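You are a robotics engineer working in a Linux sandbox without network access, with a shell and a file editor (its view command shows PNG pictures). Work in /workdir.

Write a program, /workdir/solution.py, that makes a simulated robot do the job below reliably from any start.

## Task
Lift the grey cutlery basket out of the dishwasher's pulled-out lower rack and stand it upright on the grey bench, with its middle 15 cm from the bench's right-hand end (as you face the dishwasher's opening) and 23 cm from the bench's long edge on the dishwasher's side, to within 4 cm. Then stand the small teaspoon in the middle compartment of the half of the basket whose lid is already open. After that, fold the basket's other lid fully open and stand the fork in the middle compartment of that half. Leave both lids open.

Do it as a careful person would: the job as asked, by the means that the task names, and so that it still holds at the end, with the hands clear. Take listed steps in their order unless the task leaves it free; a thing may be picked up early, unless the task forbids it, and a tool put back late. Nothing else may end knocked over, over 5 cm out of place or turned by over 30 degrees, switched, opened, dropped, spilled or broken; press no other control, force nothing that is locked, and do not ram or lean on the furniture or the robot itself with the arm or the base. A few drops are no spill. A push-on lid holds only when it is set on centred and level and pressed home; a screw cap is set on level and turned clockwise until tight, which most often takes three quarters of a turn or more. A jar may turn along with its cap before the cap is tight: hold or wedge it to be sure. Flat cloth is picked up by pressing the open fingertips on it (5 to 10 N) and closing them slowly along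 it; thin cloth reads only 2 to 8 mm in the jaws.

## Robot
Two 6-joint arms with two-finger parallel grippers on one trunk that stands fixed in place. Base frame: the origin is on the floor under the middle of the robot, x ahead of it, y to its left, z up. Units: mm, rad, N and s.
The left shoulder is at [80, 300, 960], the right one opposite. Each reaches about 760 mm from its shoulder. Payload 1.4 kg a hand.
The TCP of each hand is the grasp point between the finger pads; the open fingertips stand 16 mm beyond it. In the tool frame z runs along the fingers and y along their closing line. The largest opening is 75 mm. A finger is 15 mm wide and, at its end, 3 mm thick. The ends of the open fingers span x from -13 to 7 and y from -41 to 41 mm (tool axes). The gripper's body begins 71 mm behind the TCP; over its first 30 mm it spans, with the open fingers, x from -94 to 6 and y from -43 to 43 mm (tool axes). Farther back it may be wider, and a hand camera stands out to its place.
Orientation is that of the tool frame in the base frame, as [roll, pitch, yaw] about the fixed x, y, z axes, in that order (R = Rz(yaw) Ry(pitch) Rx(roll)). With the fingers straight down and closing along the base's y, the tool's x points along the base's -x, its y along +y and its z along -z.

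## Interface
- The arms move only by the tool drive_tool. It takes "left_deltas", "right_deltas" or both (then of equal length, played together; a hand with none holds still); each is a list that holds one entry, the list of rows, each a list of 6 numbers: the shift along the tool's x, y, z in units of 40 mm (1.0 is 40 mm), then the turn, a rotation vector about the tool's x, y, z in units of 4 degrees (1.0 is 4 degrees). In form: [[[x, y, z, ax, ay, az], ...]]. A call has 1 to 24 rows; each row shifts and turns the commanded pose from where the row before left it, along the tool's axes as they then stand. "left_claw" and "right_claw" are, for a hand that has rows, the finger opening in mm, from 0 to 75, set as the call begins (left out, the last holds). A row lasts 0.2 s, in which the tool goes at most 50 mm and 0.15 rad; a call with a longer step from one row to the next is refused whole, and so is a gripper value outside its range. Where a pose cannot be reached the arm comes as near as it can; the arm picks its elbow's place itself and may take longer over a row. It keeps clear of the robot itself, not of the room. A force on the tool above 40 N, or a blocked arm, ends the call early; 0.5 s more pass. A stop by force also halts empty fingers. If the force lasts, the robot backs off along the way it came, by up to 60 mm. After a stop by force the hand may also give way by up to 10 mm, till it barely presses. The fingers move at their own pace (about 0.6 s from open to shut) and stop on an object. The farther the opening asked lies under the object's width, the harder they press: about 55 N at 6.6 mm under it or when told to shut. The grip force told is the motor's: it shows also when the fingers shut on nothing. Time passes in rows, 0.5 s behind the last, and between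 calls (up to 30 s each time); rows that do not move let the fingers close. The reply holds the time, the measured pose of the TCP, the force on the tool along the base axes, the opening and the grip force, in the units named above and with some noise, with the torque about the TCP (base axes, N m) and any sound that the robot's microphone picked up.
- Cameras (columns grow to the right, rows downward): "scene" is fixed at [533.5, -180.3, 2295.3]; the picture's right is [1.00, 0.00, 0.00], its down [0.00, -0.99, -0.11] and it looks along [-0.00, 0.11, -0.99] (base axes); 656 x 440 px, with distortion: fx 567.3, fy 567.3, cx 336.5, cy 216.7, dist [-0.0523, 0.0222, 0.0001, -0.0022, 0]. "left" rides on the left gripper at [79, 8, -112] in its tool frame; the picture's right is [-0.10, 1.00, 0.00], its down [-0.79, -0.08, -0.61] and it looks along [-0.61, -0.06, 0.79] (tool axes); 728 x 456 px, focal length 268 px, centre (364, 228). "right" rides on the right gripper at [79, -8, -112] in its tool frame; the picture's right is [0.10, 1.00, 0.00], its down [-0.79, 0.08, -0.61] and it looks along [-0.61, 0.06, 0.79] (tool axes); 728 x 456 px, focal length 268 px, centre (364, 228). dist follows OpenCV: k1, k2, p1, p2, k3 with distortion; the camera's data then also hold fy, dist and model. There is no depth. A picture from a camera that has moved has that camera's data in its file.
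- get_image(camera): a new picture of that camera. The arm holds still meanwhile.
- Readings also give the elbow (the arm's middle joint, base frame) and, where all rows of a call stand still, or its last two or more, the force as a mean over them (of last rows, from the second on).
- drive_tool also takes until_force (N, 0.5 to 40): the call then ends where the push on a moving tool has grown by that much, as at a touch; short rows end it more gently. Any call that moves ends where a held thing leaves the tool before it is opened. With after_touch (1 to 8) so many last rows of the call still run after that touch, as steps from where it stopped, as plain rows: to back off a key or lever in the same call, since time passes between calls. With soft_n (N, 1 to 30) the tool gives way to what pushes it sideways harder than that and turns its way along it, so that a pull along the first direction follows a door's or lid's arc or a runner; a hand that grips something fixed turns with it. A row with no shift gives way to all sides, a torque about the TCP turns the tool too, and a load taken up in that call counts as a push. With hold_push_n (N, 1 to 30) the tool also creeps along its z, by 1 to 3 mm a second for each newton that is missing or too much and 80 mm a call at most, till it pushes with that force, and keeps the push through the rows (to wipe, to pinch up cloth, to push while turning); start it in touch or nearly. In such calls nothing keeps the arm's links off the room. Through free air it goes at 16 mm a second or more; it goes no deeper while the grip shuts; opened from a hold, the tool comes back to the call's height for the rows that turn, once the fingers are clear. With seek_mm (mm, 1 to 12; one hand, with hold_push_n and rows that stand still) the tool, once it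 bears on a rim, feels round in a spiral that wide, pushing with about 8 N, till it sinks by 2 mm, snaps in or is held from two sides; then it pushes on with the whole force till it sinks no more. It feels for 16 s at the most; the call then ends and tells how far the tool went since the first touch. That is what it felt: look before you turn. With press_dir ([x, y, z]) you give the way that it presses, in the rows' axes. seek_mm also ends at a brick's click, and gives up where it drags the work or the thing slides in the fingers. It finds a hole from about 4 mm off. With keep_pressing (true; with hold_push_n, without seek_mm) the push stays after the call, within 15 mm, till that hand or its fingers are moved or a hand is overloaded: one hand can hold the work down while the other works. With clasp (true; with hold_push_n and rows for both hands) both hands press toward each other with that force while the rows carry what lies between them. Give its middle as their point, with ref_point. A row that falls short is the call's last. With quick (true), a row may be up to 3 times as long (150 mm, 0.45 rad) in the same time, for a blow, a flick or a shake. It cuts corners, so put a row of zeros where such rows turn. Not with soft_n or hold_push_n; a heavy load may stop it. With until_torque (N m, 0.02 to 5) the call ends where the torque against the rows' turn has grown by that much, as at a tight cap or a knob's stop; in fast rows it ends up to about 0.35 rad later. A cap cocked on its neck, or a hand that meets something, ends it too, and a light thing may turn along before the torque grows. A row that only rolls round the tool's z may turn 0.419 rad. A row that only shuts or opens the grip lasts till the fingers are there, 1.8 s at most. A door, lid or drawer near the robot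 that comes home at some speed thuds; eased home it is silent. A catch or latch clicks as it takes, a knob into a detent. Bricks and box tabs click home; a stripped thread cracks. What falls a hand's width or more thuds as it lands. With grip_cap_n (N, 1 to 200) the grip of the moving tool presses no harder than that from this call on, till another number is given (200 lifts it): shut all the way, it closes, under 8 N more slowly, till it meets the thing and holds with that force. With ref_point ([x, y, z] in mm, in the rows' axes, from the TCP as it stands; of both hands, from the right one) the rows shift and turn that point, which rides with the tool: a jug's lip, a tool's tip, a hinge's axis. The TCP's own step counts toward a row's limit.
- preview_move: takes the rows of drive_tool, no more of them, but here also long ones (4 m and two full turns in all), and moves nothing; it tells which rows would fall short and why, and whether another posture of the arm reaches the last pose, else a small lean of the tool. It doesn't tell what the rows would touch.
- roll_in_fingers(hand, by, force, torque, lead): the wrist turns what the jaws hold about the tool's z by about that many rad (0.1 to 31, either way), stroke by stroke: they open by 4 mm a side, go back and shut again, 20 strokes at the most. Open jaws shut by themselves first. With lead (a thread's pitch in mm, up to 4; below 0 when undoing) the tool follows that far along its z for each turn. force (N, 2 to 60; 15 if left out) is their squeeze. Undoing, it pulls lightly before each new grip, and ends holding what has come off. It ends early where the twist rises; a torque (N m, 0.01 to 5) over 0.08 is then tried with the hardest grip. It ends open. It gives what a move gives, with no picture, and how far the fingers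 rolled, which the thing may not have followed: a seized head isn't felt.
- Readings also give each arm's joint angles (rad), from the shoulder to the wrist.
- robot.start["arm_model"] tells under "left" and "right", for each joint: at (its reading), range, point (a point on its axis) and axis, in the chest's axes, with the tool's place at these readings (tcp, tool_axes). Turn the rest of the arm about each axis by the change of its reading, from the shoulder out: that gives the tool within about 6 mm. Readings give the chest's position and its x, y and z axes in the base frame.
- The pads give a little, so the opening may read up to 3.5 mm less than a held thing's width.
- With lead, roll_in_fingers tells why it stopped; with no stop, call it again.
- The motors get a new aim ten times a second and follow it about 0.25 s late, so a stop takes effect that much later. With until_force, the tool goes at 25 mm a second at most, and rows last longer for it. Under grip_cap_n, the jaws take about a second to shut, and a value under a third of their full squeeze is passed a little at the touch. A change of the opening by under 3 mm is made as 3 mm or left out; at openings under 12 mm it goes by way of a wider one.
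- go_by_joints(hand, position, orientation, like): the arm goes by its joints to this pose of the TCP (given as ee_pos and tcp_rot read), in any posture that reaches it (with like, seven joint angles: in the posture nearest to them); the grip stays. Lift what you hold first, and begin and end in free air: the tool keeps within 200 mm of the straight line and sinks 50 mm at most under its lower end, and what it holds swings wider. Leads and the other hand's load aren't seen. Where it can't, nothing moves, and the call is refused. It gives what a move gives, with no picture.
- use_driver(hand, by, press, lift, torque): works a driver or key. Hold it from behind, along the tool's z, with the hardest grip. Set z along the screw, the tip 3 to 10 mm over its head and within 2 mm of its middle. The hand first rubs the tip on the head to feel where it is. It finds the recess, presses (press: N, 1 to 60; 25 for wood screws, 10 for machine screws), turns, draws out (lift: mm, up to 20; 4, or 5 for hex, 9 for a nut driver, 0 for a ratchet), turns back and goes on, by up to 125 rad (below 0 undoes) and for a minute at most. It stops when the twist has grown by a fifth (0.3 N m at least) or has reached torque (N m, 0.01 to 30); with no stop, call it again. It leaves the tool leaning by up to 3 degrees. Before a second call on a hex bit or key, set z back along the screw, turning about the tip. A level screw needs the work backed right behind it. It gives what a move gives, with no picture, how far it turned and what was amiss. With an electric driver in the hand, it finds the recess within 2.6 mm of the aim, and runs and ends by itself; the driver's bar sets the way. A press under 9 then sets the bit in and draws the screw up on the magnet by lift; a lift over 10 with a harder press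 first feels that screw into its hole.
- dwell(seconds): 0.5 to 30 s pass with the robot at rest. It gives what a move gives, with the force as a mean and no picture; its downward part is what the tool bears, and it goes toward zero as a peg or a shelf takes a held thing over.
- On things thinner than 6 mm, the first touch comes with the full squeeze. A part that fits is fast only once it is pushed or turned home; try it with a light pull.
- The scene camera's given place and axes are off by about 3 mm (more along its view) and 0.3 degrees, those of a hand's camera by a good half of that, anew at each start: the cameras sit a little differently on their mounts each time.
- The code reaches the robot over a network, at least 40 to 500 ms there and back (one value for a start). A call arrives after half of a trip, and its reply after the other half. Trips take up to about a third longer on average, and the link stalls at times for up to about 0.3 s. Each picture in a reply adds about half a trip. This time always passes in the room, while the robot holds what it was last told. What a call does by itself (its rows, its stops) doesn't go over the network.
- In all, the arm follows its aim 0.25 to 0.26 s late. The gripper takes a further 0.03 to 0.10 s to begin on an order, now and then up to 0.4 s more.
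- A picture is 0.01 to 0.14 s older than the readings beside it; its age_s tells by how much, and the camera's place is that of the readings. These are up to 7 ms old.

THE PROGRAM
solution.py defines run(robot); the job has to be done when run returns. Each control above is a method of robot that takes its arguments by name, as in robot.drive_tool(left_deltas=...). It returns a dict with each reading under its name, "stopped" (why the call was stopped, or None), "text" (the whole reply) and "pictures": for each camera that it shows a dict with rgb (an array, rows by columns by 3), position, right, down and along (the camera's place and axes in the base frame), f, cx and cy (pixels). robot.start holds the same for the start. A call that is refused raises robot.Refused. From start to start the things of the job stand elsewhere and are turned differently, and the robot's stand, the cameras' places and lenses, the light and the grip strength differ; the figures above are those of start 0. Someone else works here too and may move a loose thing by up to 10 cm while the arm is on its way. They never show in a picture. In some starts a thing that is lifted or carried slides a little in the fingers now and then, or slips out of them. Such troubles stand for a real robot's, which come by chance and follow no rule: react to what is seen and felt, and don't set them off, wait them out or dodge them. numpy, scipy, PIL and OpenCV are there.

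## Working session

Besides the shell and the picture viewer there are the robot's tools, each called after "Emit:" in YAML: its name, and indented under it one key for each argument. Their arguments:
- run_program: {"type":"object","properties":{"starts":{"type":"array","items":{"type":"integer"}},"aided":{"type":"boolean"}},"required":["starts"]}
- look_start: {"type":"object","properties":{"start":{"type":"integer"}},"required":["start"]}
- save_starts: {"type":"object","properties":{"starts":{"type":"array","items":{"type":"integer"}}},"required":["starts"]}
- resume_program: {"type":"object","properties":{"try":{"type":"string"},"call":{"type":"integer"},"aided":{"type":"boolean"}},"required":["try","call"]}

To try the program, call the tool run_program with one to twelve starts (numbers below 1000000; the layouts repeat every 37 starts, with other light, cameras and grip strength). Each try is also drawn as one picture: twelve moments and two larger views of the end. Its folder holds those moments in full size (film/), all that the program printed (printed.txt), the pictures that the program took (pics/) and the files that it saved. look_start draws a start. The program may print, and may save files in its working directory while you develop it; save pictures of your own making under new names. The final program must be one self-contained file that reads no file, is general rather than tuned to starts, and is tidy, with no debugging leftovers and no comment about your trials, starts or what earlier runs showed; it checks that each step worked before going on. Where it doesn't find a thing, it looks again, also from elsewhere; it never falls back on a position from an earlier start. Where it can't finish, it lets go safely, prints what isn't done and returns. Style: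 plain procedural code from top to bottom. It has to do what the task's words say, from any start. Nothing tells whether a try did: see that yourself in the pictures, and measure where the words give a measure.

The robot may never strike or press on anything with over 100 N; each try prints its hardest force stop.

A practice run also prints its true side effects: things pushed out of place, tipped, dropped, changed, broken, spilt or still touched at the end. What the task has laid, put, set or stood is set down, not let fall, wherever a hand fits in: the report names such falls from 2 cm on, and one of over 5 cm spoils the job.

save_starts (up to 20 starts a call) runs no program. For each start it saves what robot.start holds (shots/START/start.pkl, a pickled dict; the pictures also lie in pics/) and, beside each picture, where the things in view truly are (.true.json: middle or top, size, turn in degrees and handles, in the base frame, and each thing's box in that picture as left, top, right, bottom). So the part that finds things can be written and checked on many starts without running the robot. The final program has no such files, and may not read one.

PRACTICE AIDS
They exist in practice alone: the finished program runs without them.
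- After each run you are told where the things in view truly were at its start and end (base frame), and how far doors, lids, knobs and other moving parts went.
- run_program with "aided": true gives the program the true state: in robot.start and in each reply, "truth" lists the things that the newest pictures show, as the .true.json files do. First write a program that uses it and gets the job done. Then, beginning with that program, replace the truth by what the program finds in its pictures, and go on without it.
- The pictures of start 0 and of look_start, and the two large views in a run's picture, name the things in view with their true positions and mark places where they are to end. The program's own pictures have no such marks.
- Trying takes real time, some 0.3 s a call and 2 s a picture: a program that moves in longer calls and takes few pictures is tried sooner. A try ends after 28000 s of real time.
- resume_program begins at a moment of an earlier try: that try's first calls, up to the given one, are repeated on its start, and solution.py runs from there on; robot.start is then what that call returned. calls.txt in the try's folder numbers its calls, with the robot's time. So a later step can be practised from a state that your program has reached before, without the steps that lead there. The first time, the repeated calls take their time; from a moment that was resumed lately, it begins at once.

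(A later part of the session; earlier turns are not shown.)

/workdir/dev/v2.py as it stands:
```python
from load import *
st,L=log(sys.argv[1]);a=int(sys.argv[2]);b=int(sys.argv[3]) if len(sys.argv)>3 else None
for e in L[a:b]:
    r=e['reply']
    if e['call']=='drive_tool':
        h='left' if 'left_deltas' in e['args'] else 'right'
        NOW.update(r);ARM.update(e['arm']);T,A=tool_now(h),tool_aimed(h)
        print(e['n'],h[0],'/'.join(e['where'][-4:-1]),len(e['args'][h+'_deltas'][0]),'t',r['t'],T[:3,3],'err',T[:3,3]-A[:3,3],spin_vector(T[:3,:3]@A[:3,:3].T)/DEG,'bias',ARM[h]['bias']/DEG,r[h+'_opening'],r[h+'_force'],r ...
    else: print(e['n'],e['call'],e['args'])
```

View /workdir/view/a.png

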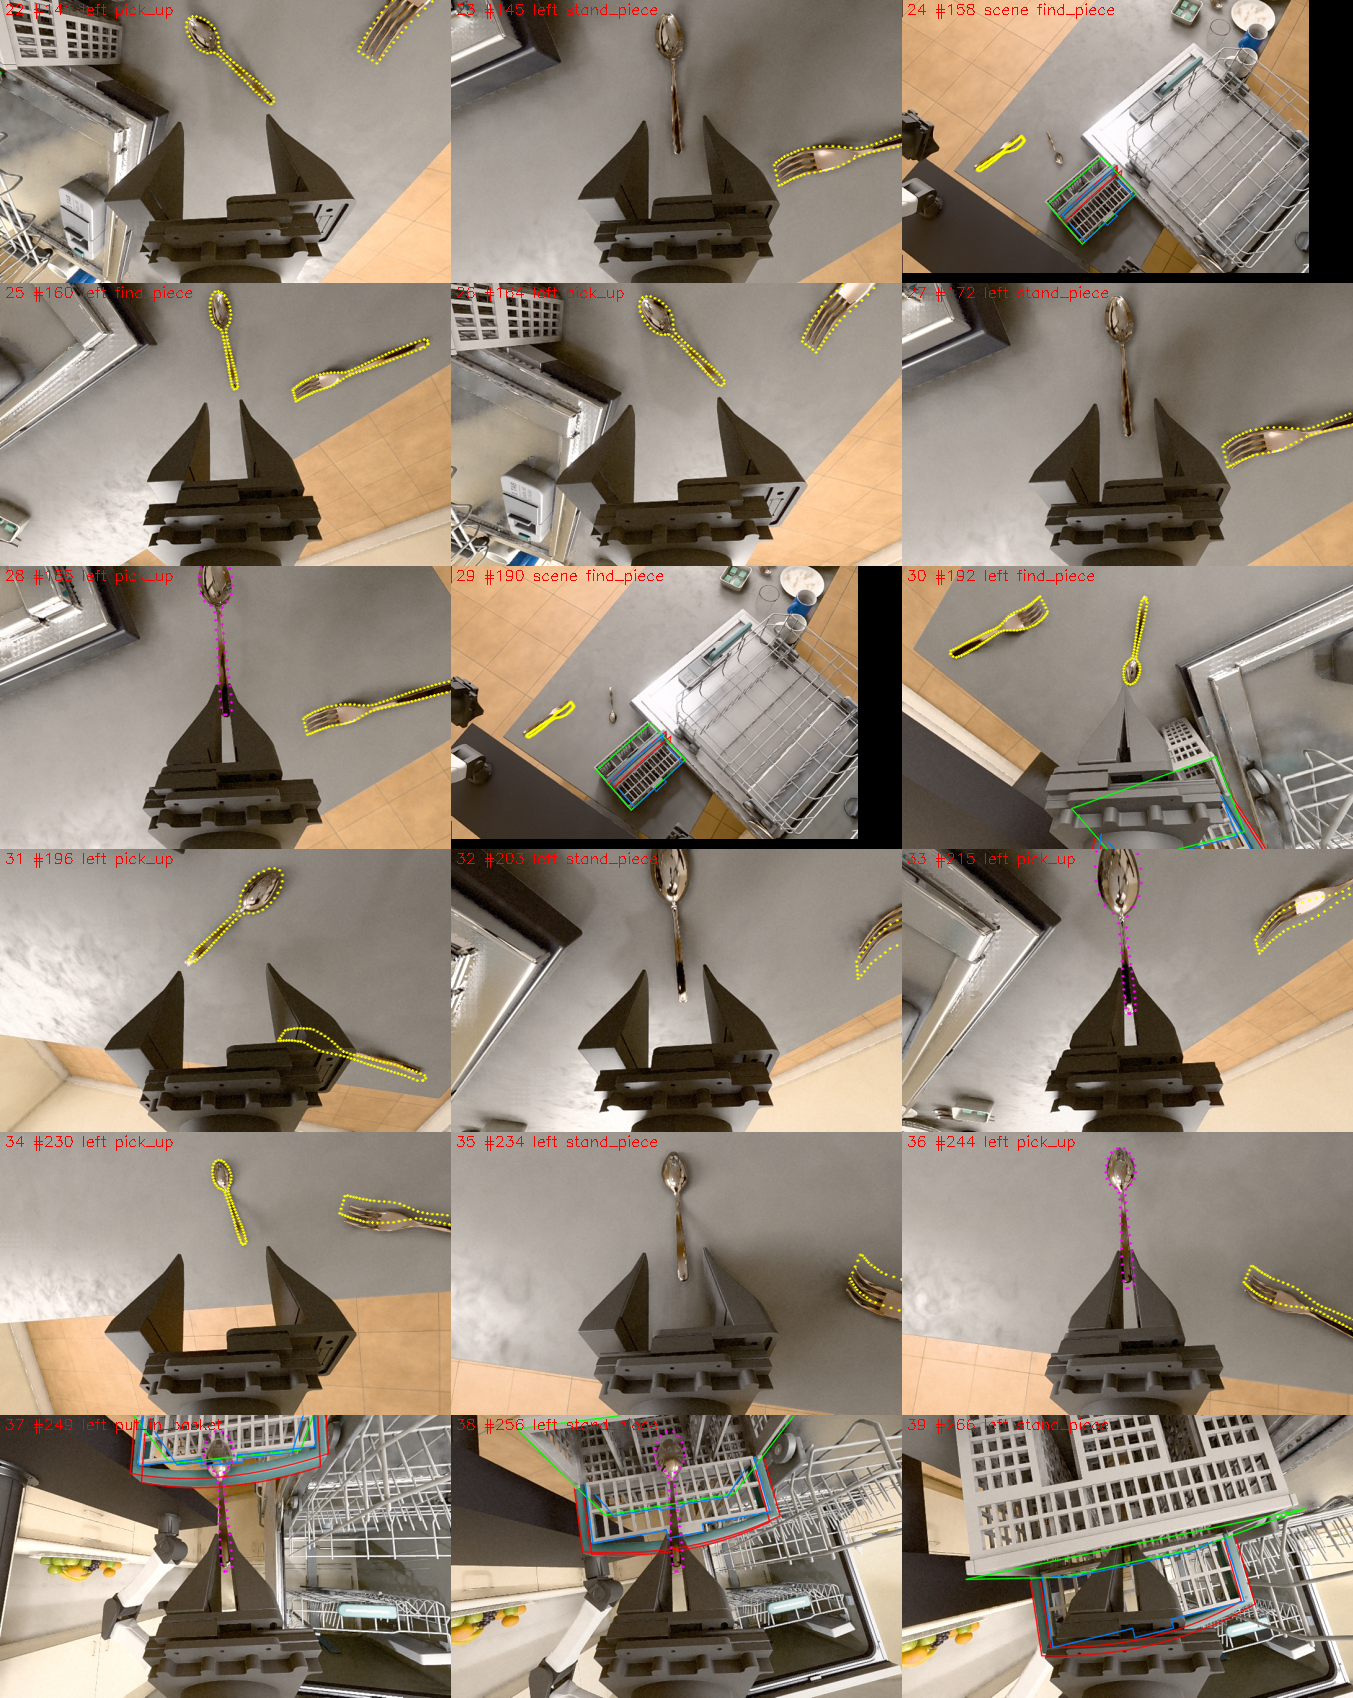

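```bash
cd /workdir; python3 dev/v2.py 15:5 144 156 | cut -c1-170;  python3 dev/v1.py 15:5 "49:58" 0.8 | cut -c1-150
```

```text
145 get_image {'camera': 'left'}
146 l stand_piece/pick_up/glide 1 t 261.9 [467.7 189.7 742.8] err [ 0.6 -0.   2.4] [-0.2 -0.2 -0.2] bias [ 0.1  0.2  0.1 -0.1 -0.3 -0.1] 49.9 [1.7, -0.6, -0.1]  
147 l pick_up/glide/settle 1 t 262.9 [465.  190.4 736.8] err [-2.1  0.7 -3.6] [ 0.1  0.4 -0.1] bias [ 0.1  0.3  0.4 -0.4 -0.1  0.2] 49.9 [0.8, 0.7, 0.0]  
148 l pick_up/glide/settle 1 t 263.8 [465.1 189.4 738.6] err [-2.  -0.3 -1.8] [0.2 0.5 0.1] bias [ 0.1 -0.   0.2 -0.4 -0.3  0.3] 49.9 [3.9, 0.7, -2.9]  
149 l pick_up/glide/settle 1 t 264.8 [465.9 191.  738.9] err [-1.2  1.3 -1.5] [-0.1  0.3  0. ] bias [ 0.1 -0.1 -0.  -0.4 -0.4  0. ] 49.9 [0.6, -1.0, -2.1]  
150 l pick_up/glide/settle 1 t 265.7 [465.9 188.8 739.3] err [-1.2 -0.9 -1.1] [-0.2  0.3 -0.1] bias [ 0.2 -0.4 -0.1 -0.4 -0.4  0.2] 49.9 [-5.4, 0.7, 0.5]  
151 l pick_up/sink_to_touch/glide 1 t 266.6 [469.7 189.  737.5] err [ 2.6 -0.7  1.1] [-0.2 -0.9 -0.1] bias [ 0.2 -0.4 -0.1 -0.4 -0.4  0.2] 49.9 [-2.9, 0.4, 1.3]  
152 l pick_up/sink_to_touch/glide 1 t 267.6 [471.6 188.9 736.7] err [ 4.6 -0.8  4.3] [-0.1 -1.3 -0.1] bias [ 0.2 -0.4 -0.1 -0.4 -0.4  0.2] 49.9 [-7.0, 0.0, 2.3]  
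153 l pick_up/sink_to_touch/glide 1 t 268.5 [471.7 188.5 732.9] err [ 4.6 -1.2  4.5] [-0.1 -1.3 -0.1] bias [ 0.2 -0.4 -0.1 -0.4 -0.4  0.2] 49.9 [-4.8, -0.9, 2.3]  
154 l pick_up/take_hold/set_claw 3 t 270.2 [472.9 188.6 732.2] err [ 5.8 -1.1  3.8] [-0.1 -1.3 -0. ] bias [ 0.2 -0.4 -0.1 -0.4 -0.4  0.2] 0.0 [-1.6, 0.3, 1.1]  
155 l recover/come_free/set_claw 3 t 271.8 [472.8 188.4 732.1] err [ 5.7 -1.3  3.7] [-0.1 -1.3 -0. ] bias [ 0.2 -0.4 -0.1 -0.4 -0.4  0.2] 28.1 [-4.5, 0.1, 1.9]  
156 l recover/come_free/retrace 10 t 274.5 [465.7 188.1 737. ] err [-1.4 -1.6 -3.4] [-0.2  0.6  0. ] bias [ 0.2 -0.4 -0.1 -0.4 -0.4  0.2] 28.1 [-1.3, 0.6, -2.0]  
49 333 left ['pick_up', 'sight_held_piece', 'look'] B [348.4 -65.3 709.9] -104.2 [86.5 88.8] [-0.6  0.7 -0.8  1.1 -1.9 -0.4]
50 340 left ['put_in_basket', 'sight_held_piece', 'look'] B [348.4 -65.3 709.9] -104.2 [86.5 88.8] [-0.6  0.7 -0.8  1.1 -1.9 -0.4]
51 358 scene ['find_piece', 'look_from_above', 'scene_picture'] B [348.4 -65.3 709.9] -104.2 [86.5 88.8] 
52 360 left ['find_piece', 'look_from', 'look'] B [348.4 -65.3 709.9] -104.2 [86.5 88.8] [-0.6  0.7 -0.8  1.1 -2.  -0.4]
53 364 left ['pick_up', 'look_from', 'look'] B [348.4 -65.3 709.9] -104.2 [86.5 88.8] [-0.6  0.7 -0.8  1.1 -2.  -0.5]
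54 370 left ['pick_up', 'look'] B [348.4 -65.3 709.9] -104.2 [86.5 88.8] [-0.7  0.7 -0.8  1.1 -2.  -0.5]
55 383 scene ['find_piece', 'look_from_above', 'scene_picture'] B [348.4 -65.3 709.9] -104.2 [86.5 88.8] 
56 385 left ['find_piece', 'look_from', 'look'] B [348.4 -65.3 709.9] -104.2 [86.5 88.8] [-0.7  0.7 -0.8  1.1 -2.  -0.5]
57 389 left ['pick_up', 'look_from', 'look'] B [348.4 -65.3 709.9] -104.2 [86.5 88.8] [-0.7  0.7 -0.8  1.1 -2.  -0.5]
```

View /workdir/view/a.png

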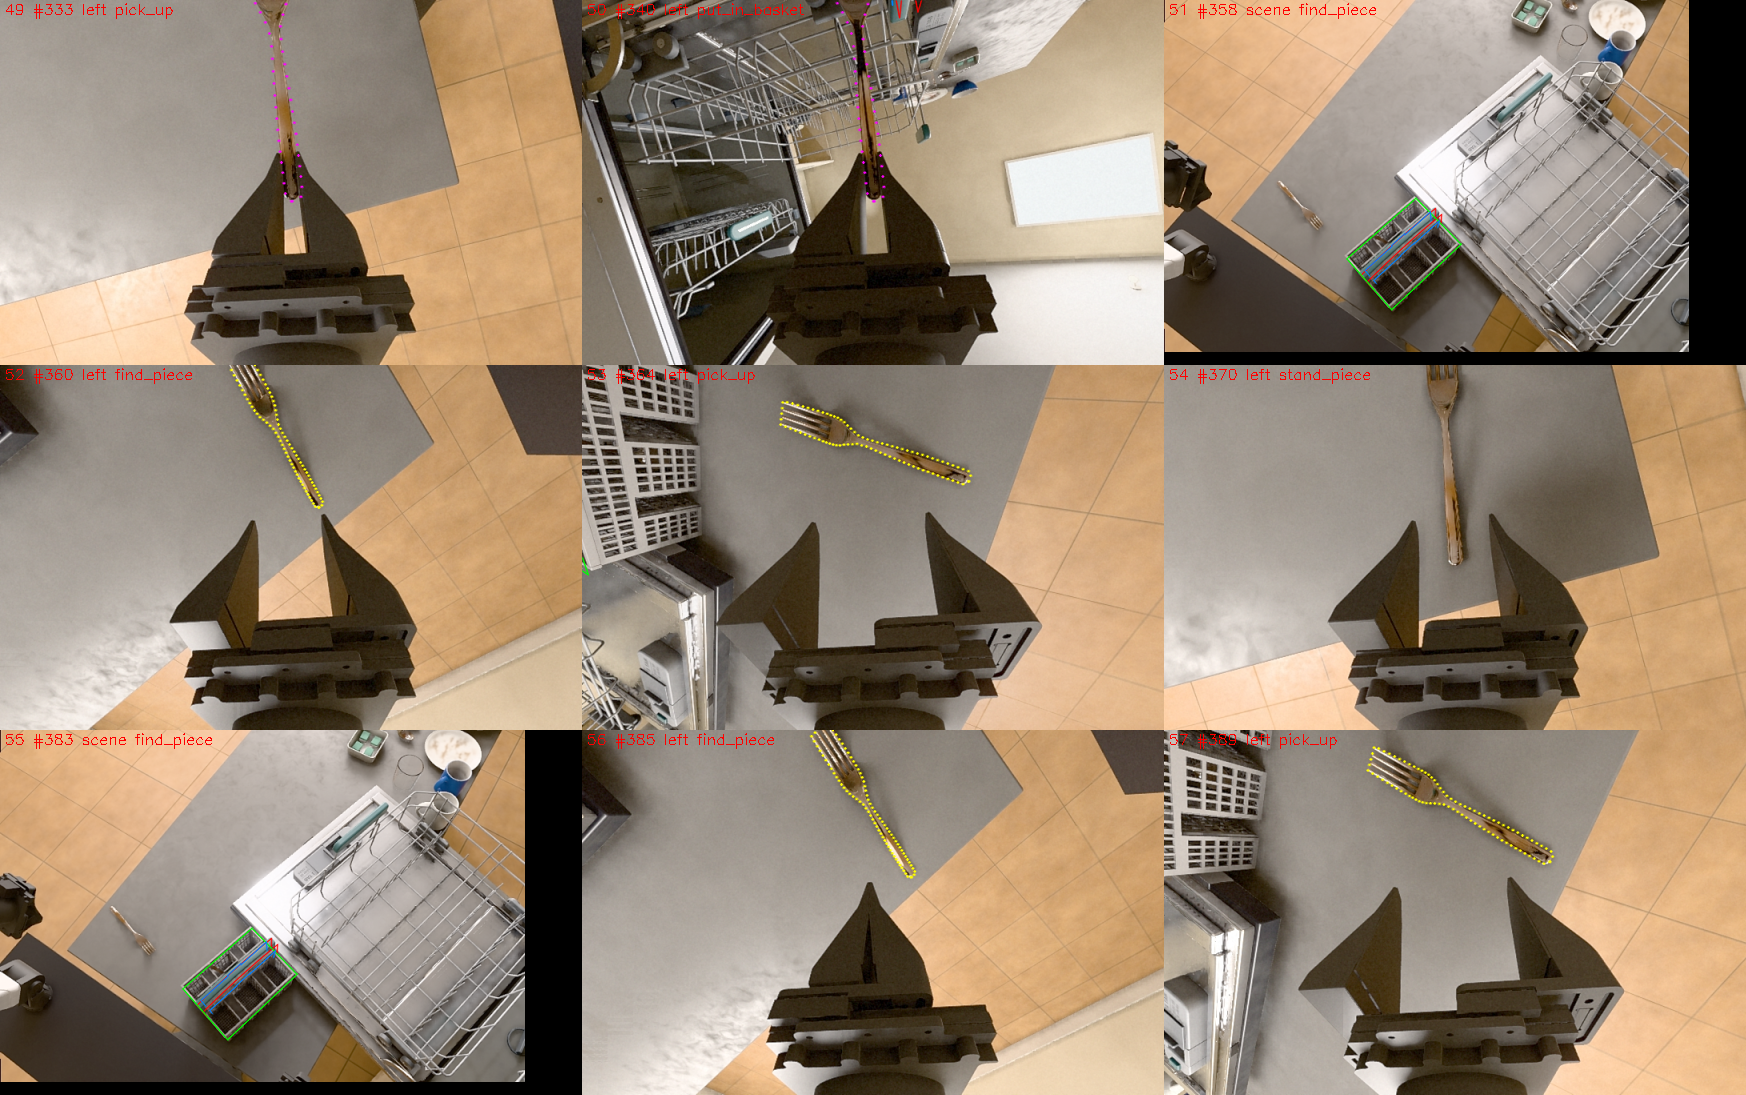

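```bash
cd /workdir; wc -l parts/*; cat parts/00_head* parts/10_geometry*
```

```text
   51 parts/00_head.py
  116 parts/10_geometry.py
  245 parts/20_vision.py
   98 parts/25_cutlery.py
  167 parts/30_planning.py
  175 parts/40_motion.py
  139 parts/45_looking.py
  162 parts/50_basket.py
   45 parts/55_lids.py
  185 parts/60_cutlery.py
   63 parts/90_run.py
 1446 total
"""Moves the cutlery basket from the dishwasher to the bench and stands the teaspoon and the fork in it.

Lengths are in mm, angles in rad, and a pose is a 4 x 4 matrix in the robot's base frame.
"""
import cv2
import numpy as np
from numpy.linalg import inv, norm
from scipy.optimize import least_squares
from scipy.spatial.transform import Rotation

DEG = np.pi / 180

# The robot.
SIDE = {'left': -1, 'right': 1}
UPPER_ARM, FOREARM, WRIST_LINK, HAND_LINK = 264, np.array([245., 0, 60]), 74, np.array([44, 0, 166.3])
JOINT_LOW = np.array([-2.583, -1.536, 0.035, -1.536, 0.035, -2.059])
JOINT_HIGH = np.array([3.019, 2.059, 3.054, 1.536, 3.107, 2.059])
FRICTION = np.array([0.12, 0.33, 0.3, 0.22, 0.24, 0.27]) * DEG
FINGERTIP = np.array([-3., 0, 16])
OFFSET_SPREAD = np.array([0.6, 3, 4, 5, 2, 3]) * DEG
PARKED = np.array([0, -45, 112, 78, 90, 0]) * DEG
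AT_WORK = np.array([0, 28, 103, 49, 90, 0]) * DEG

# The furniture.
BENCH_TOP, BENCH_WIDTH = 710, 730
RACK_FLOOR, RACK_GRIP_HEIGHT = 837, 1020

# The basket, in its own frame: origin under its middle, y along its handle, x toward the half that is shut at first.
BAR_MIDDLE, BAR_BOW, POST = 213.3, 13.5, 106.5
HINGE, LID_WIDTH, TAB_END, LID_OPEN = (12, 128), 70, 79, 86 * DEG
LIFT, LEANS = 200, np.array([0, 3, 6, 8]) * DEG

# The cutlery as it lies, from the handle's end to the head: place along it, half width, height of its edge.
CUTLERY = {
    'teaspoon': np.array([[-70, 2.5, 4], [-67, 4.5, 3.5], [-56, 5, 3], [-40, 4.8, 4], [-10, 3.2, 9], [12, 2.6, 13], [20, 2.8, 11.5],
                          [24, 4.8, 10.5], [30, 11, 9], [38, 14.2, 8.5], [46, 14.7, 8.5], [55, 13.2, 8.5], [63, 9.8, 9], [68, 5.5, 9],
                          [70, 1, 8.5]]),
    'fork': np.array([[-97.5, 2.3, 5], [-94, 6, 4.5], [-80, 6.3, 3], [-50, 6.2, 5.5], [-20, 4.8, 9.5], [5, 3.2, 12], [15, 3.7, 13],
                      [25, 7, 12], [35, 11, 10], [45, 12.7, 6.5], [60, 13, 2.5], [80, 12.2, 10], [97.5, 10.7, 21]]),
}
END_GRIPS = {'teaspoon': [22], 'fork': [26, 42]}
HALF = {'teaspoon': -1, 'fork': 1}

NO_LOAD = np.zeros((0, 4))
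NOW, ARM, WORLD = {}, {}, {}  # the newest readings, each arm's state, and what is known of the room


class Setback(Exception):
    """A step did not go as it should."""


# ---------------------------------------------------------------- geometry and kinematics

def turn(axis, angle):
    """Rotation matrices about the x, y or z axis (0, 1, 2), for one angle or many."""
    c, s = np.cos(angle), np.sin(angle)
    i, j = (axis + 1) % 3, (axis + 2) % 3
    rot = np.zeros(np.shape(angle) + (3, 3))
    rot[..., axis, axis] = 1
    rot[..., i, i], rot[..., i, j], rot[..., j, i], rot[..., j, j] = c, -s, s, c
    return rot


def spin(vector):
    return Rotation.from_rotvec(vector).as_matrix()


def spin_vector(rot):
    return Rotation.from_matrix(rot).as_rotvec()


def unit(v):
    return v / norm(v, axis=-1, keepdims=True)


def heading(v):
    return np.arctan2(v[1], v[0])


def pose_of(position, rot=np.eye(3)):
    pose = np.zeros(np.broadcast_shapes(np.shape(position)[:-1], rot.shape[:-2]) + (4, 4))
    pose[..., :3, :3], pose[..., :3, 3], pose[..., 3, 3] = rot, position, 1
    return pose


def upright(position, yaw):
    return pose_of(position, turn(2, yaw))


def shifted(pose, shift):
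    """The pose moved along the base axes."""
    return pose_of(pose[..., :3, 3] + shift, pose[..., :3, :3])


def backed(poses, distance):
    """Tool poses drawn back along the fingers."""
    return poses @ pose_of([0, 0, -distance])


def raised(poses, heights):
    """Ways straight up from each of the poses."""
    return np.stack([shifted(poses, [0, 0, height]) for height in heights], -3)


def combinations(*values):
    return [grid.ravel() for grid in np.meshgrid(*values, indexing='ij')]


def apply(pose, points):
    return np.asarray(points, float) @ pose[:3, :3].T + pose[:3, 3]


def apply_each(poses, points):
    return points @ poses[:, :3, :3].transpose(0, 2, 1) + poses[:, None, :3, 3]


def pointing(yaw, pitch, roll=0.0):
    """Tool axes with the fingers along yaw and pitched down; at no roll the camera is underneath."""
    return turn(2, yaw) @ turn(1, pitch + np.pi / 2) @ turn(2, roll)


def between(start, end, step=25.0, turn_step=0.07):
    """Poses along the straight way from start to end, the end included."""
    twist = spin_vector(end[:3, :3] @ start[:3, :3].T)
    shift = end[:3, 3] - start[:3, 3]
    count = int(max(norm(shift) / step, norm(twist) / turn_step)) + 1
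    part = np.arange(1, count + 1)[:, None] / count
    return pose_of(start[:3, 3] + part * shift, spin(part * twist) @ start[:3, :3])


def links(hand, q):
    """Tool pose, and the shoulder, elbow, wrist and hand joints, for joint angles of shape (..., 6)."""
    side = SIDE[hand]
    swing = turn(2, side * q[..., 0])
    shoulder = [60, -300 * side, 960] + swing @ [20, 0, 0]
    elbow = shoulder + swing @ turn(1, q[..., 1]) @ [0, 0, UPPER_ARM]
    wrist = elbow + swing @ turn(1, q[..., 1] + q[..., 2] - np.pi / 2) @ FOREARM
    bend = swing @ turn(1, q[..., 1] + q[..., 2] + q[..., 3] - np.pi / 2)
    knuckle = wrist + bend @ [WRIST_LINK, 0, 0]
    rot = bend @ turn(2, side * (np.pi / 2 - q[..., 4])) @ turn(0, side * q[..., 5]) @ turn(1, np.pi / 2)
    return pose_of(knuckle + rot @ HAND_LINK, rot), shoulder, elbow, wrist, knuckle, bend[..., 2]


def tool_at(hand, q):
    return links(hand, q)[0]


def joints_for(hand, pose):
    """Joint angles for tool poses of shape (..., 4, 4); NaN where the arm is too short."""
    side = SIDE[hand]
    x, y, z = np.moveaxis(pose[..., :3, 3] - pose[..., :3, :3] @ HAND_LINK - [60, -300 * side, 960], -1, 0)
    swing = np.arctan2(y, x)
    rot = turn(2, -swing) @ pose[..., :3, :3] @ turn(1, -np.pi / 2)
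    yaw = np.arcsin(np.clip(rot[..., 1, 0], -1, 1))
    pitch = np.arctan2(-rot[..., 2, 0], rot[..., 0, 0])
    rest = turn(2, -yaw) @ turn(1, -pitch) @ rot
    out, up = np.hypot(x, y) - 20 - WRIST_LINK * np.cos(pitch), z + WRIST_LINK * np.sin(pitch)
    lower = norm(FOREARM)
    cos = (out ** 2 + up ** 2 - UPPER_ARM ** 2 - lower ** 2) / (2 * UPPER_ARM * lower)
    fold = np.arccos(np.where(np.abs(cos) <= 1, cos, np.nan))
    lift = np.arctan2(out, up) - np.arctan2(lower * np.sin(fold), UPPER_ARM + lower * np.cos(fold))
    elbow = fold + np.arctan2(FOREARM[2], FOREARM[0])
    wrist = (pitch - lift - elbow + 1.5 * np.pi) % (2 * np.pi) - np.pi
    roll = np.arctan2(rest[..., 2, 1], rest[..., 1, 1])
    return np.stack([side * swing, lift, elbow, wrist, np.pi / 2 - side * yaw, side * roll], -1)
```

```bash
cd /workdir; cat parts/20_vision*
```

```text
# ---------------------------------------------------------------- pictures

def camera_of(reply, name):
    """A picture with its lens and its pose, whose axes are the picture's right, down and along.

    Its light is the logarithm of its colours, with tint counting more than shade, and NaN where the hand hides the room.
    """
    picture = reply['pictures'][name]
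    rgb, axes = np.asarray(picture['rgb'], np.float32), np.array([picture['right'], picture['down'], picture['along']]).T
    lens = np.array([[picture['f'], 0, picture['cx']], [0, picture.get('fy', picture['f']), picture['cy']], [0, 0, 1]])
    light = np.log(cv2.GaussianBlur(rgb, (0, 0), 0.6) + 8)
    return {'name': name, 'rgb': rgb, 'light': 5 * light - 4 * light.mean(2, keepdims=True), 'lens': lens,
            'dist': np.array(picture.get('dist', np.zeros(5)), float), 'pose': pose_of(picture['position'], spin(spin_vector(axes)))}


def project(cam, points):
    local = apply(inv(cam['pose']), points)
    x, y = np.moveaxis(np.clip(local[..., :2] / np.maximum(local[..., 2:], 1e-3), -3, 3), -1, 0)
    k1, k2, p1, p2, k3 = cam['dist']
    r2 = x * x + y * y
    gain = 1 + r2 * (k1 + r2 * (k2 + r2 * k3))
    bent = [x * gain + 2 * p1 * x * y + p2 * (r2 + 2 * x * x), y * gain + 2 * p2 * x * y + p1 * (r2 + 2 * y * y)]
    return np.stack(bent, -1) * np.diag(cam['lens'])[:2] + cam['lens'][:2, 2]


def rays(cam, pixels):
    flat = cv2.undistortPoints(np.asarray(pixels, float).reshape(-1, 1, 2), cam['lens'], cam['dist'])[:, 0]
    return unit(np.c_[flat, np.ones(len(flat))]) @ cam['pose'][:3, :3].T


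def on_level(cam, pixels, height):
    way, eye = rays(cam, pixels), cam['pose'][:3, 3]
    return eye + way * (height - eye[2]) / way[:, 2:]


def sample(image, pixels):
    """The image at a two-dimensional array of pixel places; NaN outside it."""
    return cv2.remap(image, pixels.astype(np.float32), None, cv2.INTER_LINEAR,
                     borderMode=cv2.BORDER_CONSTANT, borderValue=(np.nan,) * 4)


def hide_hand(cam, tool, opening):
    """Marks the part of a hand camera's picture that shows the hand itself."""
    finger = np.array([[7, -2, 18], [7, 6, 18], [-10, -2, 18], [8, 26, -48], [8, 30, -72], [8, -2, -72], [-95, -2, -55]]) + [0, opening / 2, 0]
    body = [(x, y, z) for x in (-95, 10) for y in (-48, 48) for z in (-65, -150)]
    for part in (finger, finger * [1, -1, 1], body):
        cv2.fillConvexPoly(cam['light'], cv2.convexHull(np.int32(project(cam, apply(tool, part)))), (np.nan,) * 3)


def in_view(cam, pixels):
    return np.isfinite(sample(cam['light'], pixels[None])[0, :, 0])


def edge_misfit(cam):
    """A function that tells how far each straight edge in the picture is from running in given directions."""
    grey = np.uint8(255 * (cam['rgb'].mean(2) / 255) ** 0.7)
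    ends = cv2.createLineSegmentDetector().detect(grey)[0][:, 0]
    length = norm(ends[:, :2] - ends[:, 2:], axis=1)
    useful = (length > 18) & in_view(cam, (ends[:, :2] + ends[:, 2:]) / 2)
    ends, length = ends[useful], length[useful]
    first, second = rays(cam, ends[:, :2]), rays(cam, ends[:, 2:])
    normal, middle = unit(np.cross(first, second)), unit(first + second)

    def misfit(directions):
        error = directions @ normal.T / np.sqrt(np.maximum(1 - (directions @ middle.T) ** 2, 0.01))
        return np.take_along_axis(error, np.abs(error).argmin(-2)[..., None, :], -2)[..., 0, :]
    return misfit, length


def level_directions(cam):
    """Yaws in a quarter turn, and how much straight edge runs along or across each."""
    misfit, length = edge_misfit(cam)
    yaws = np.arange(0, 90, 0.1) * DEG
    return yaws, np.exp(-(misfit(turn(2, -yaws)[:, :2]) / 0.015) ** 2) @ length


def camera_twist(cam, yaws):
    """The small rotation that squares the picture with the room's edges, and its covariance."""
    misfit, length = edge_misfit(cam)
    room = np.vstack([turn(2, -yaw)[:2] for yaw in yaws] + [[0, 0, 1]])
    tries = np.mgrid[-9:10, -9:10, -9:10].reshape(3, -1).T * DEG
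    support = np.concatenate([np.exp(-(misfit(room @ spin(part)) / 0.015) ** 2) @ length for part in np.array_split(tries, 20)])
    fit = least_squares(lambda twist: misfit(room @ spin(twist)) * np.sqrt(length) / 0.04, tries[support.argmax()], loss='cauchy')
    return fit.x, inv(fit.jac.T @ fit.jac + np.eye(3))


# ---------------------------------------------------------------- finding the basket and the furniture

def teal_patches(cam):
    """The outlines of the teal things in the picture, as arrays of pixel places."""
    red, green, blue = cv2.split(cv2.GaussianBlur(cam['rgb'], (0, 0), 0.7))
    teal = (np.minimum(green, 1.3 * blue) - red) / (green + red + 16)
    teal = (teal - np.percentile(teal[teal < 0.08], 75)) * (blue < 1.4 * green)
    level = np.maximum(0.06, 0.4 * cv2.dilate(teal, np.ones((5, 5))))
    fine = np.uint8(cv2.resize(teal - level, None, fx=2, fy=2) > 0)
    outlines = cv2.findContours(fine, cv2.RETR_EXTERNAL, cv2.CHAIN_APPROX_NONE)[0]
    return [outline[:, 0] / 2 - 0.25 for outline in outlines if cv2.contourArea(outline) > 60]


def handle_distance(points):
    """Signed distance from points in the basket's frame to its arched handle."""
    x, y, z = np.abs(points[..., 0]), np.abs(points[..., 1]), points[..., 2]
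    arch = np.abs(np.maximum(z - BAR_MIDDLE + BAR_BOW * (y / POST) ** 2, y - POST))
    across, through = x - 6.8, np.maximum(arch - 2.3, 131 - z)
    return np.hypot(np.maximum(across, 0), np.maximum(through, 0)) + np.minimum(np.maximum(across, through), 0) - 3.4


def nearest_to_handle(basket, eyes, ways):
    """For each ray, the point where it comes closest to the handle, in the basket's frame."""
    eyes, ways = apply(inv(basket), eyes)[:, None], (ways @ basket[:3, :3])[:, None]
    depth = np.sum(([0, 0, 180] - eyes) * ways, -1)
    for steps in (np.arange(-130, 131, 4), np.arange(-3, 3.1, 0.75)):
        points = eyes + (depth + steps)[..., None] * ways
        depth = depth + steps[handle_distance(points).argmin(1), None]
    return (eyes + depth[..., None] * ways)[:, 0], depth[:, 0]


def outline_rays(cam, basket, within):
    """For the teal outlines near the handle: eye, ray, outward direction and angle per pixel, one row a point."""
    rows = [np.zeros((0, 10))]
    for outline in teal_patches(cam):
        outward = unit(np.roll(outline, -4, 0) - np.roll(outline, 4, 0) + 1e-6)[:, ::-1] * [-1, 1]
        chosen = np.flatnonzero(in_view(cam, outline + 2 * outward))[::1 + len(outline) // 400]
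        if len(chosen) > 20:
            way = rays(cam, outline[chosen])
            eye, beside = np.tile(cam['pose'][:3, 3], (len(way), 1)), rays(cam, (outline + outward)[chosen]) - way
            near = handle_distance(nearest_to_handle(basket, eye, way)[0]) < within
            rows.append(np.c_[eye, way, unit(beside), norm(beside, axis=1)][near & (near.mean() > 0.3)])
    return np.vstack(rows)


def fit_basket(cams, basket, spread):
    """The basket's pose from the outline of its handle, or None.

    spread tells how far the guess may be off: along the basket's x, y and z, then about them.
    """
    rows = np.vstack([outline_rays(cam, basket, 2.5 * spread[0] + 10) for cam in cams])
    if len(rows) < 60:
        return None
    bar, change = pose_of([0, 0, BAR_MIDDLE]), np.zeros(6)
    for loose in np.r_[np.geomspace(1.5 * spread[0], 0.3, 24), [0.3] * 6]:
        found = basket @ bar @ pose_of(change[:3], spin(change[3:])) @ inv(bar)
        points, depth = nearest_to_handle(found, rows[:, :3], rows[:, 3:6])
        error, pixel = handle_distance(points), np.abs(depth) * rows[:, 9]
        normal = handle_distance(points[:, None] + 0.3 * np.eye(3)) - handle_distance(points[:, None] - 0.3 * np.eye(3))
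        way, outward = rows[:, 3:6] @ found[:3, :3], rows[:, 6:9] @ found[:3, :3]
        normal = unit(normal - way * np.sum(normal * way, 1, keepdims=True) + 1e-9)
        facing = np.sum(normal * outward, 1) > 0.6
        slope, scale = np.c_[normal, np.cross(points - bar[:3, 3], normal)], np.hypot(loose, 0.7 * pixel)
        weight = 0.2 * facing / (scale * (1 + (error / scale / 1.5) ** 2)) ** 2
        stiffness = slope.T @ (slope * weight[:, None]) + np.diag(1 / np.square(spread))
        change = change + np.linalg.solve(stiffness, slope.T @ (weight * error) - change / np.square(spread))
    close = facing & (np.abs(error) < 0.6 + pixel)
    return found if close.mean() > 0.45 and np.ptp(points[close, 1]) > 70 else None


def hinge(basket, half, angle):
    """The frame of the lid of one half (+1 or -1): x runs from the hinge to the tab, z is the lid's upper face."""
    return basket @ upright([half * HINGE[0], 0, HINGE[1]], np.pi * (half < 0)) @ pose_of([0, 0, 0], turn(1, -angle))


def lid_angle(cam, basket, half):
    """The angle at which the grid of the lid fits the picture best, and how well it fits there."""
    ribs = [(x, y, 0, 0, 1) for x in (10, 24, 45, 58) for y in np.arange(-97.5, 98, 15)]
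    bars = [(x, y, 0, 1, 0) for x in (35, LID_WIDTH - 1.5) for y in np.arange(-90, 91, 15)]
    grid = np.array(ribs + bars)
    across, along = 4.5 * grid[:, [3, 4, 2]], 4 * grid[:, [4, 3, 2]]
    shifts = np.mgrid[-3:3.1:1.5, -4:4.1:1.33, 0:1].reshape(3, -1).T[:, None]
    light = cam['light'].mean(2)
    fits = []
    for angle in np.arange(-2, 92, 0.75) * DEG:
        lid = hinge(basket, half, angle)
        middle, *round_it = (sample(light, project(cam, apply(lid, grid[:, :3] + shifts + step)))
                             for step in (0, across, -across, along, -along))
        change = np.tanh(np.abs(np.array(round_it) - middle) / 0.3)
        fits.append((np.nan_to_num(change[:2].min(0) - change[2:].mean(0)).mean(1).max(), angle))
    return max(fits)[::-1]


def teal_bars(cam, height):
    """Middle, yaw and length of each slender teal thing, taken to lie at the given height."""
    bars = []
    for outline in teal_patches(cam):
        flat = np.float32(on_level(cam, outline, height)[:, :2])
        along = cv2.fitLine(flat, cv2.DIST_HUBER, 0, 0.01, 0.01)[:2, 0]
        lengthwise, crosswise = flat @ along, flat @ [-along[1], along[0]]
        if np.ptp(lengthwise) > 120:
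            middle = turn(2, heading(along)) @ [(lengthwise.min() + lengthwise.max()) / 2, np.median(crosswise), height]
            bars.append((middle, heading(along), np.ptp(lengthwise)))
    return bars


def find_dishwasher(cam):
    """Poses of the rack's grip (y points the way the rack is pulled out) and of the basket behind it."""
    yaws, support = level_directions(cam)
    for grip, grip_yaw, grip_length in teal_bars(cam, RACK_GRIP_HEIGHT):
        for bar, bar_yaw, bar_length in teal_bars(cam, RACK_FLOOR + BAR_MIDDLE):
            if abs(np.cos(bar_yaw - grip_yaw)) > 0.5 or norm(grip - bar) > 300 or bar_length < grip_length + 15:
                continue
            off = (yaws - grip_yaw + np.pi / 4) % (np.pi / 2) - np.pi / 4
            yaw = grip_yaw + off[np.argmax(support * (np.abs(off) < 5 * DEG))]
            yaw += np.pi * (turn(2, yaw)[:, 1] @ (grip - bar) < 0)
            across = bar_yaw + np.pi / 2
            across += np.pi * (turn(2, across)[:, 0] @ bar > 0)
            basket = fit_basket([cam], upright(bar - [0, 0, BAR_MIDDLE], across), [10, 10, 1, 0.01, 0.01, 0.1])
            if basket is not None:
                return upright(grip * [1, 1, 0], yaw), basket
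    return None


def plan_view(cam, frame, xs, ys):
    """The picture laid flat on the frame's xy plane; rows run along ys and columns along xs."""
    x, y = np.meshgrid(xs, ys)
    return sample(cam['rgb'], project(cam, apply(frame, np.stack([x, y, 0 * x], -1))))


def find_bench(cam, washer):
    """Pose of the bench top's corner between its right-hand end and its edge on the dishwasher's side.

    x runs along that edge and y across the bench.
    """
    yaws, support = level_directions(cam)
    off = (yaws - heading(washer[:, 0]) + np.pi / 4) % (np.pi / 2) - np.pi / 4
    best, corner = 0, None
    for _ in range(2):
        peak = off[support.argmax()]
        support = support * (np.abs(off - peak) > 4 * DEG)
        frame = upright(washer[:3, 3] + [0, 0, BENCH_TOP], heading(washer[:, 0]) + peak)
        xs, ys = np.arange(-1000, 600, 2.0), np.arange(-600, 900, 2.0)
        view = cv2.GaussianBlur(plan_view(cam, frame, xs, ys), (0, 0), 1)
        light = np.log(view.mean(2) + 4)
        tint = (view[..., 0] - view[..., 2]) / (view.sum(2) + 12)
        front = norm(np.stack(np.meshgrid(xs, ys - 350), -1), axis=2) < 110
        unlike = np.maximum(np.abs(tint - np.nanmedian(tint[front])) / 0.14, (np.nanmedian(light[front]) - light) / 1.8)
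        grey = np.clip(1.5 - 2 * unlike, 0, 1)
        end = np.nansum(grey[:, 4:] - grey[:, :-4], 0)
        edge = np.nansum(grey[4:] - grey[:-4], 1)
        span = BENCH_WIDTH // 2
        edges = edge[:-span] - edge[span:]
        if min(end.max(), edges.max()) > max(best, 60):
            best = min(end.max(), edges.max())
            corner = frame @ pose_of([xs[end.argmax() + 2], ys[edges.argmax() + 2], 0])
    return corner
```

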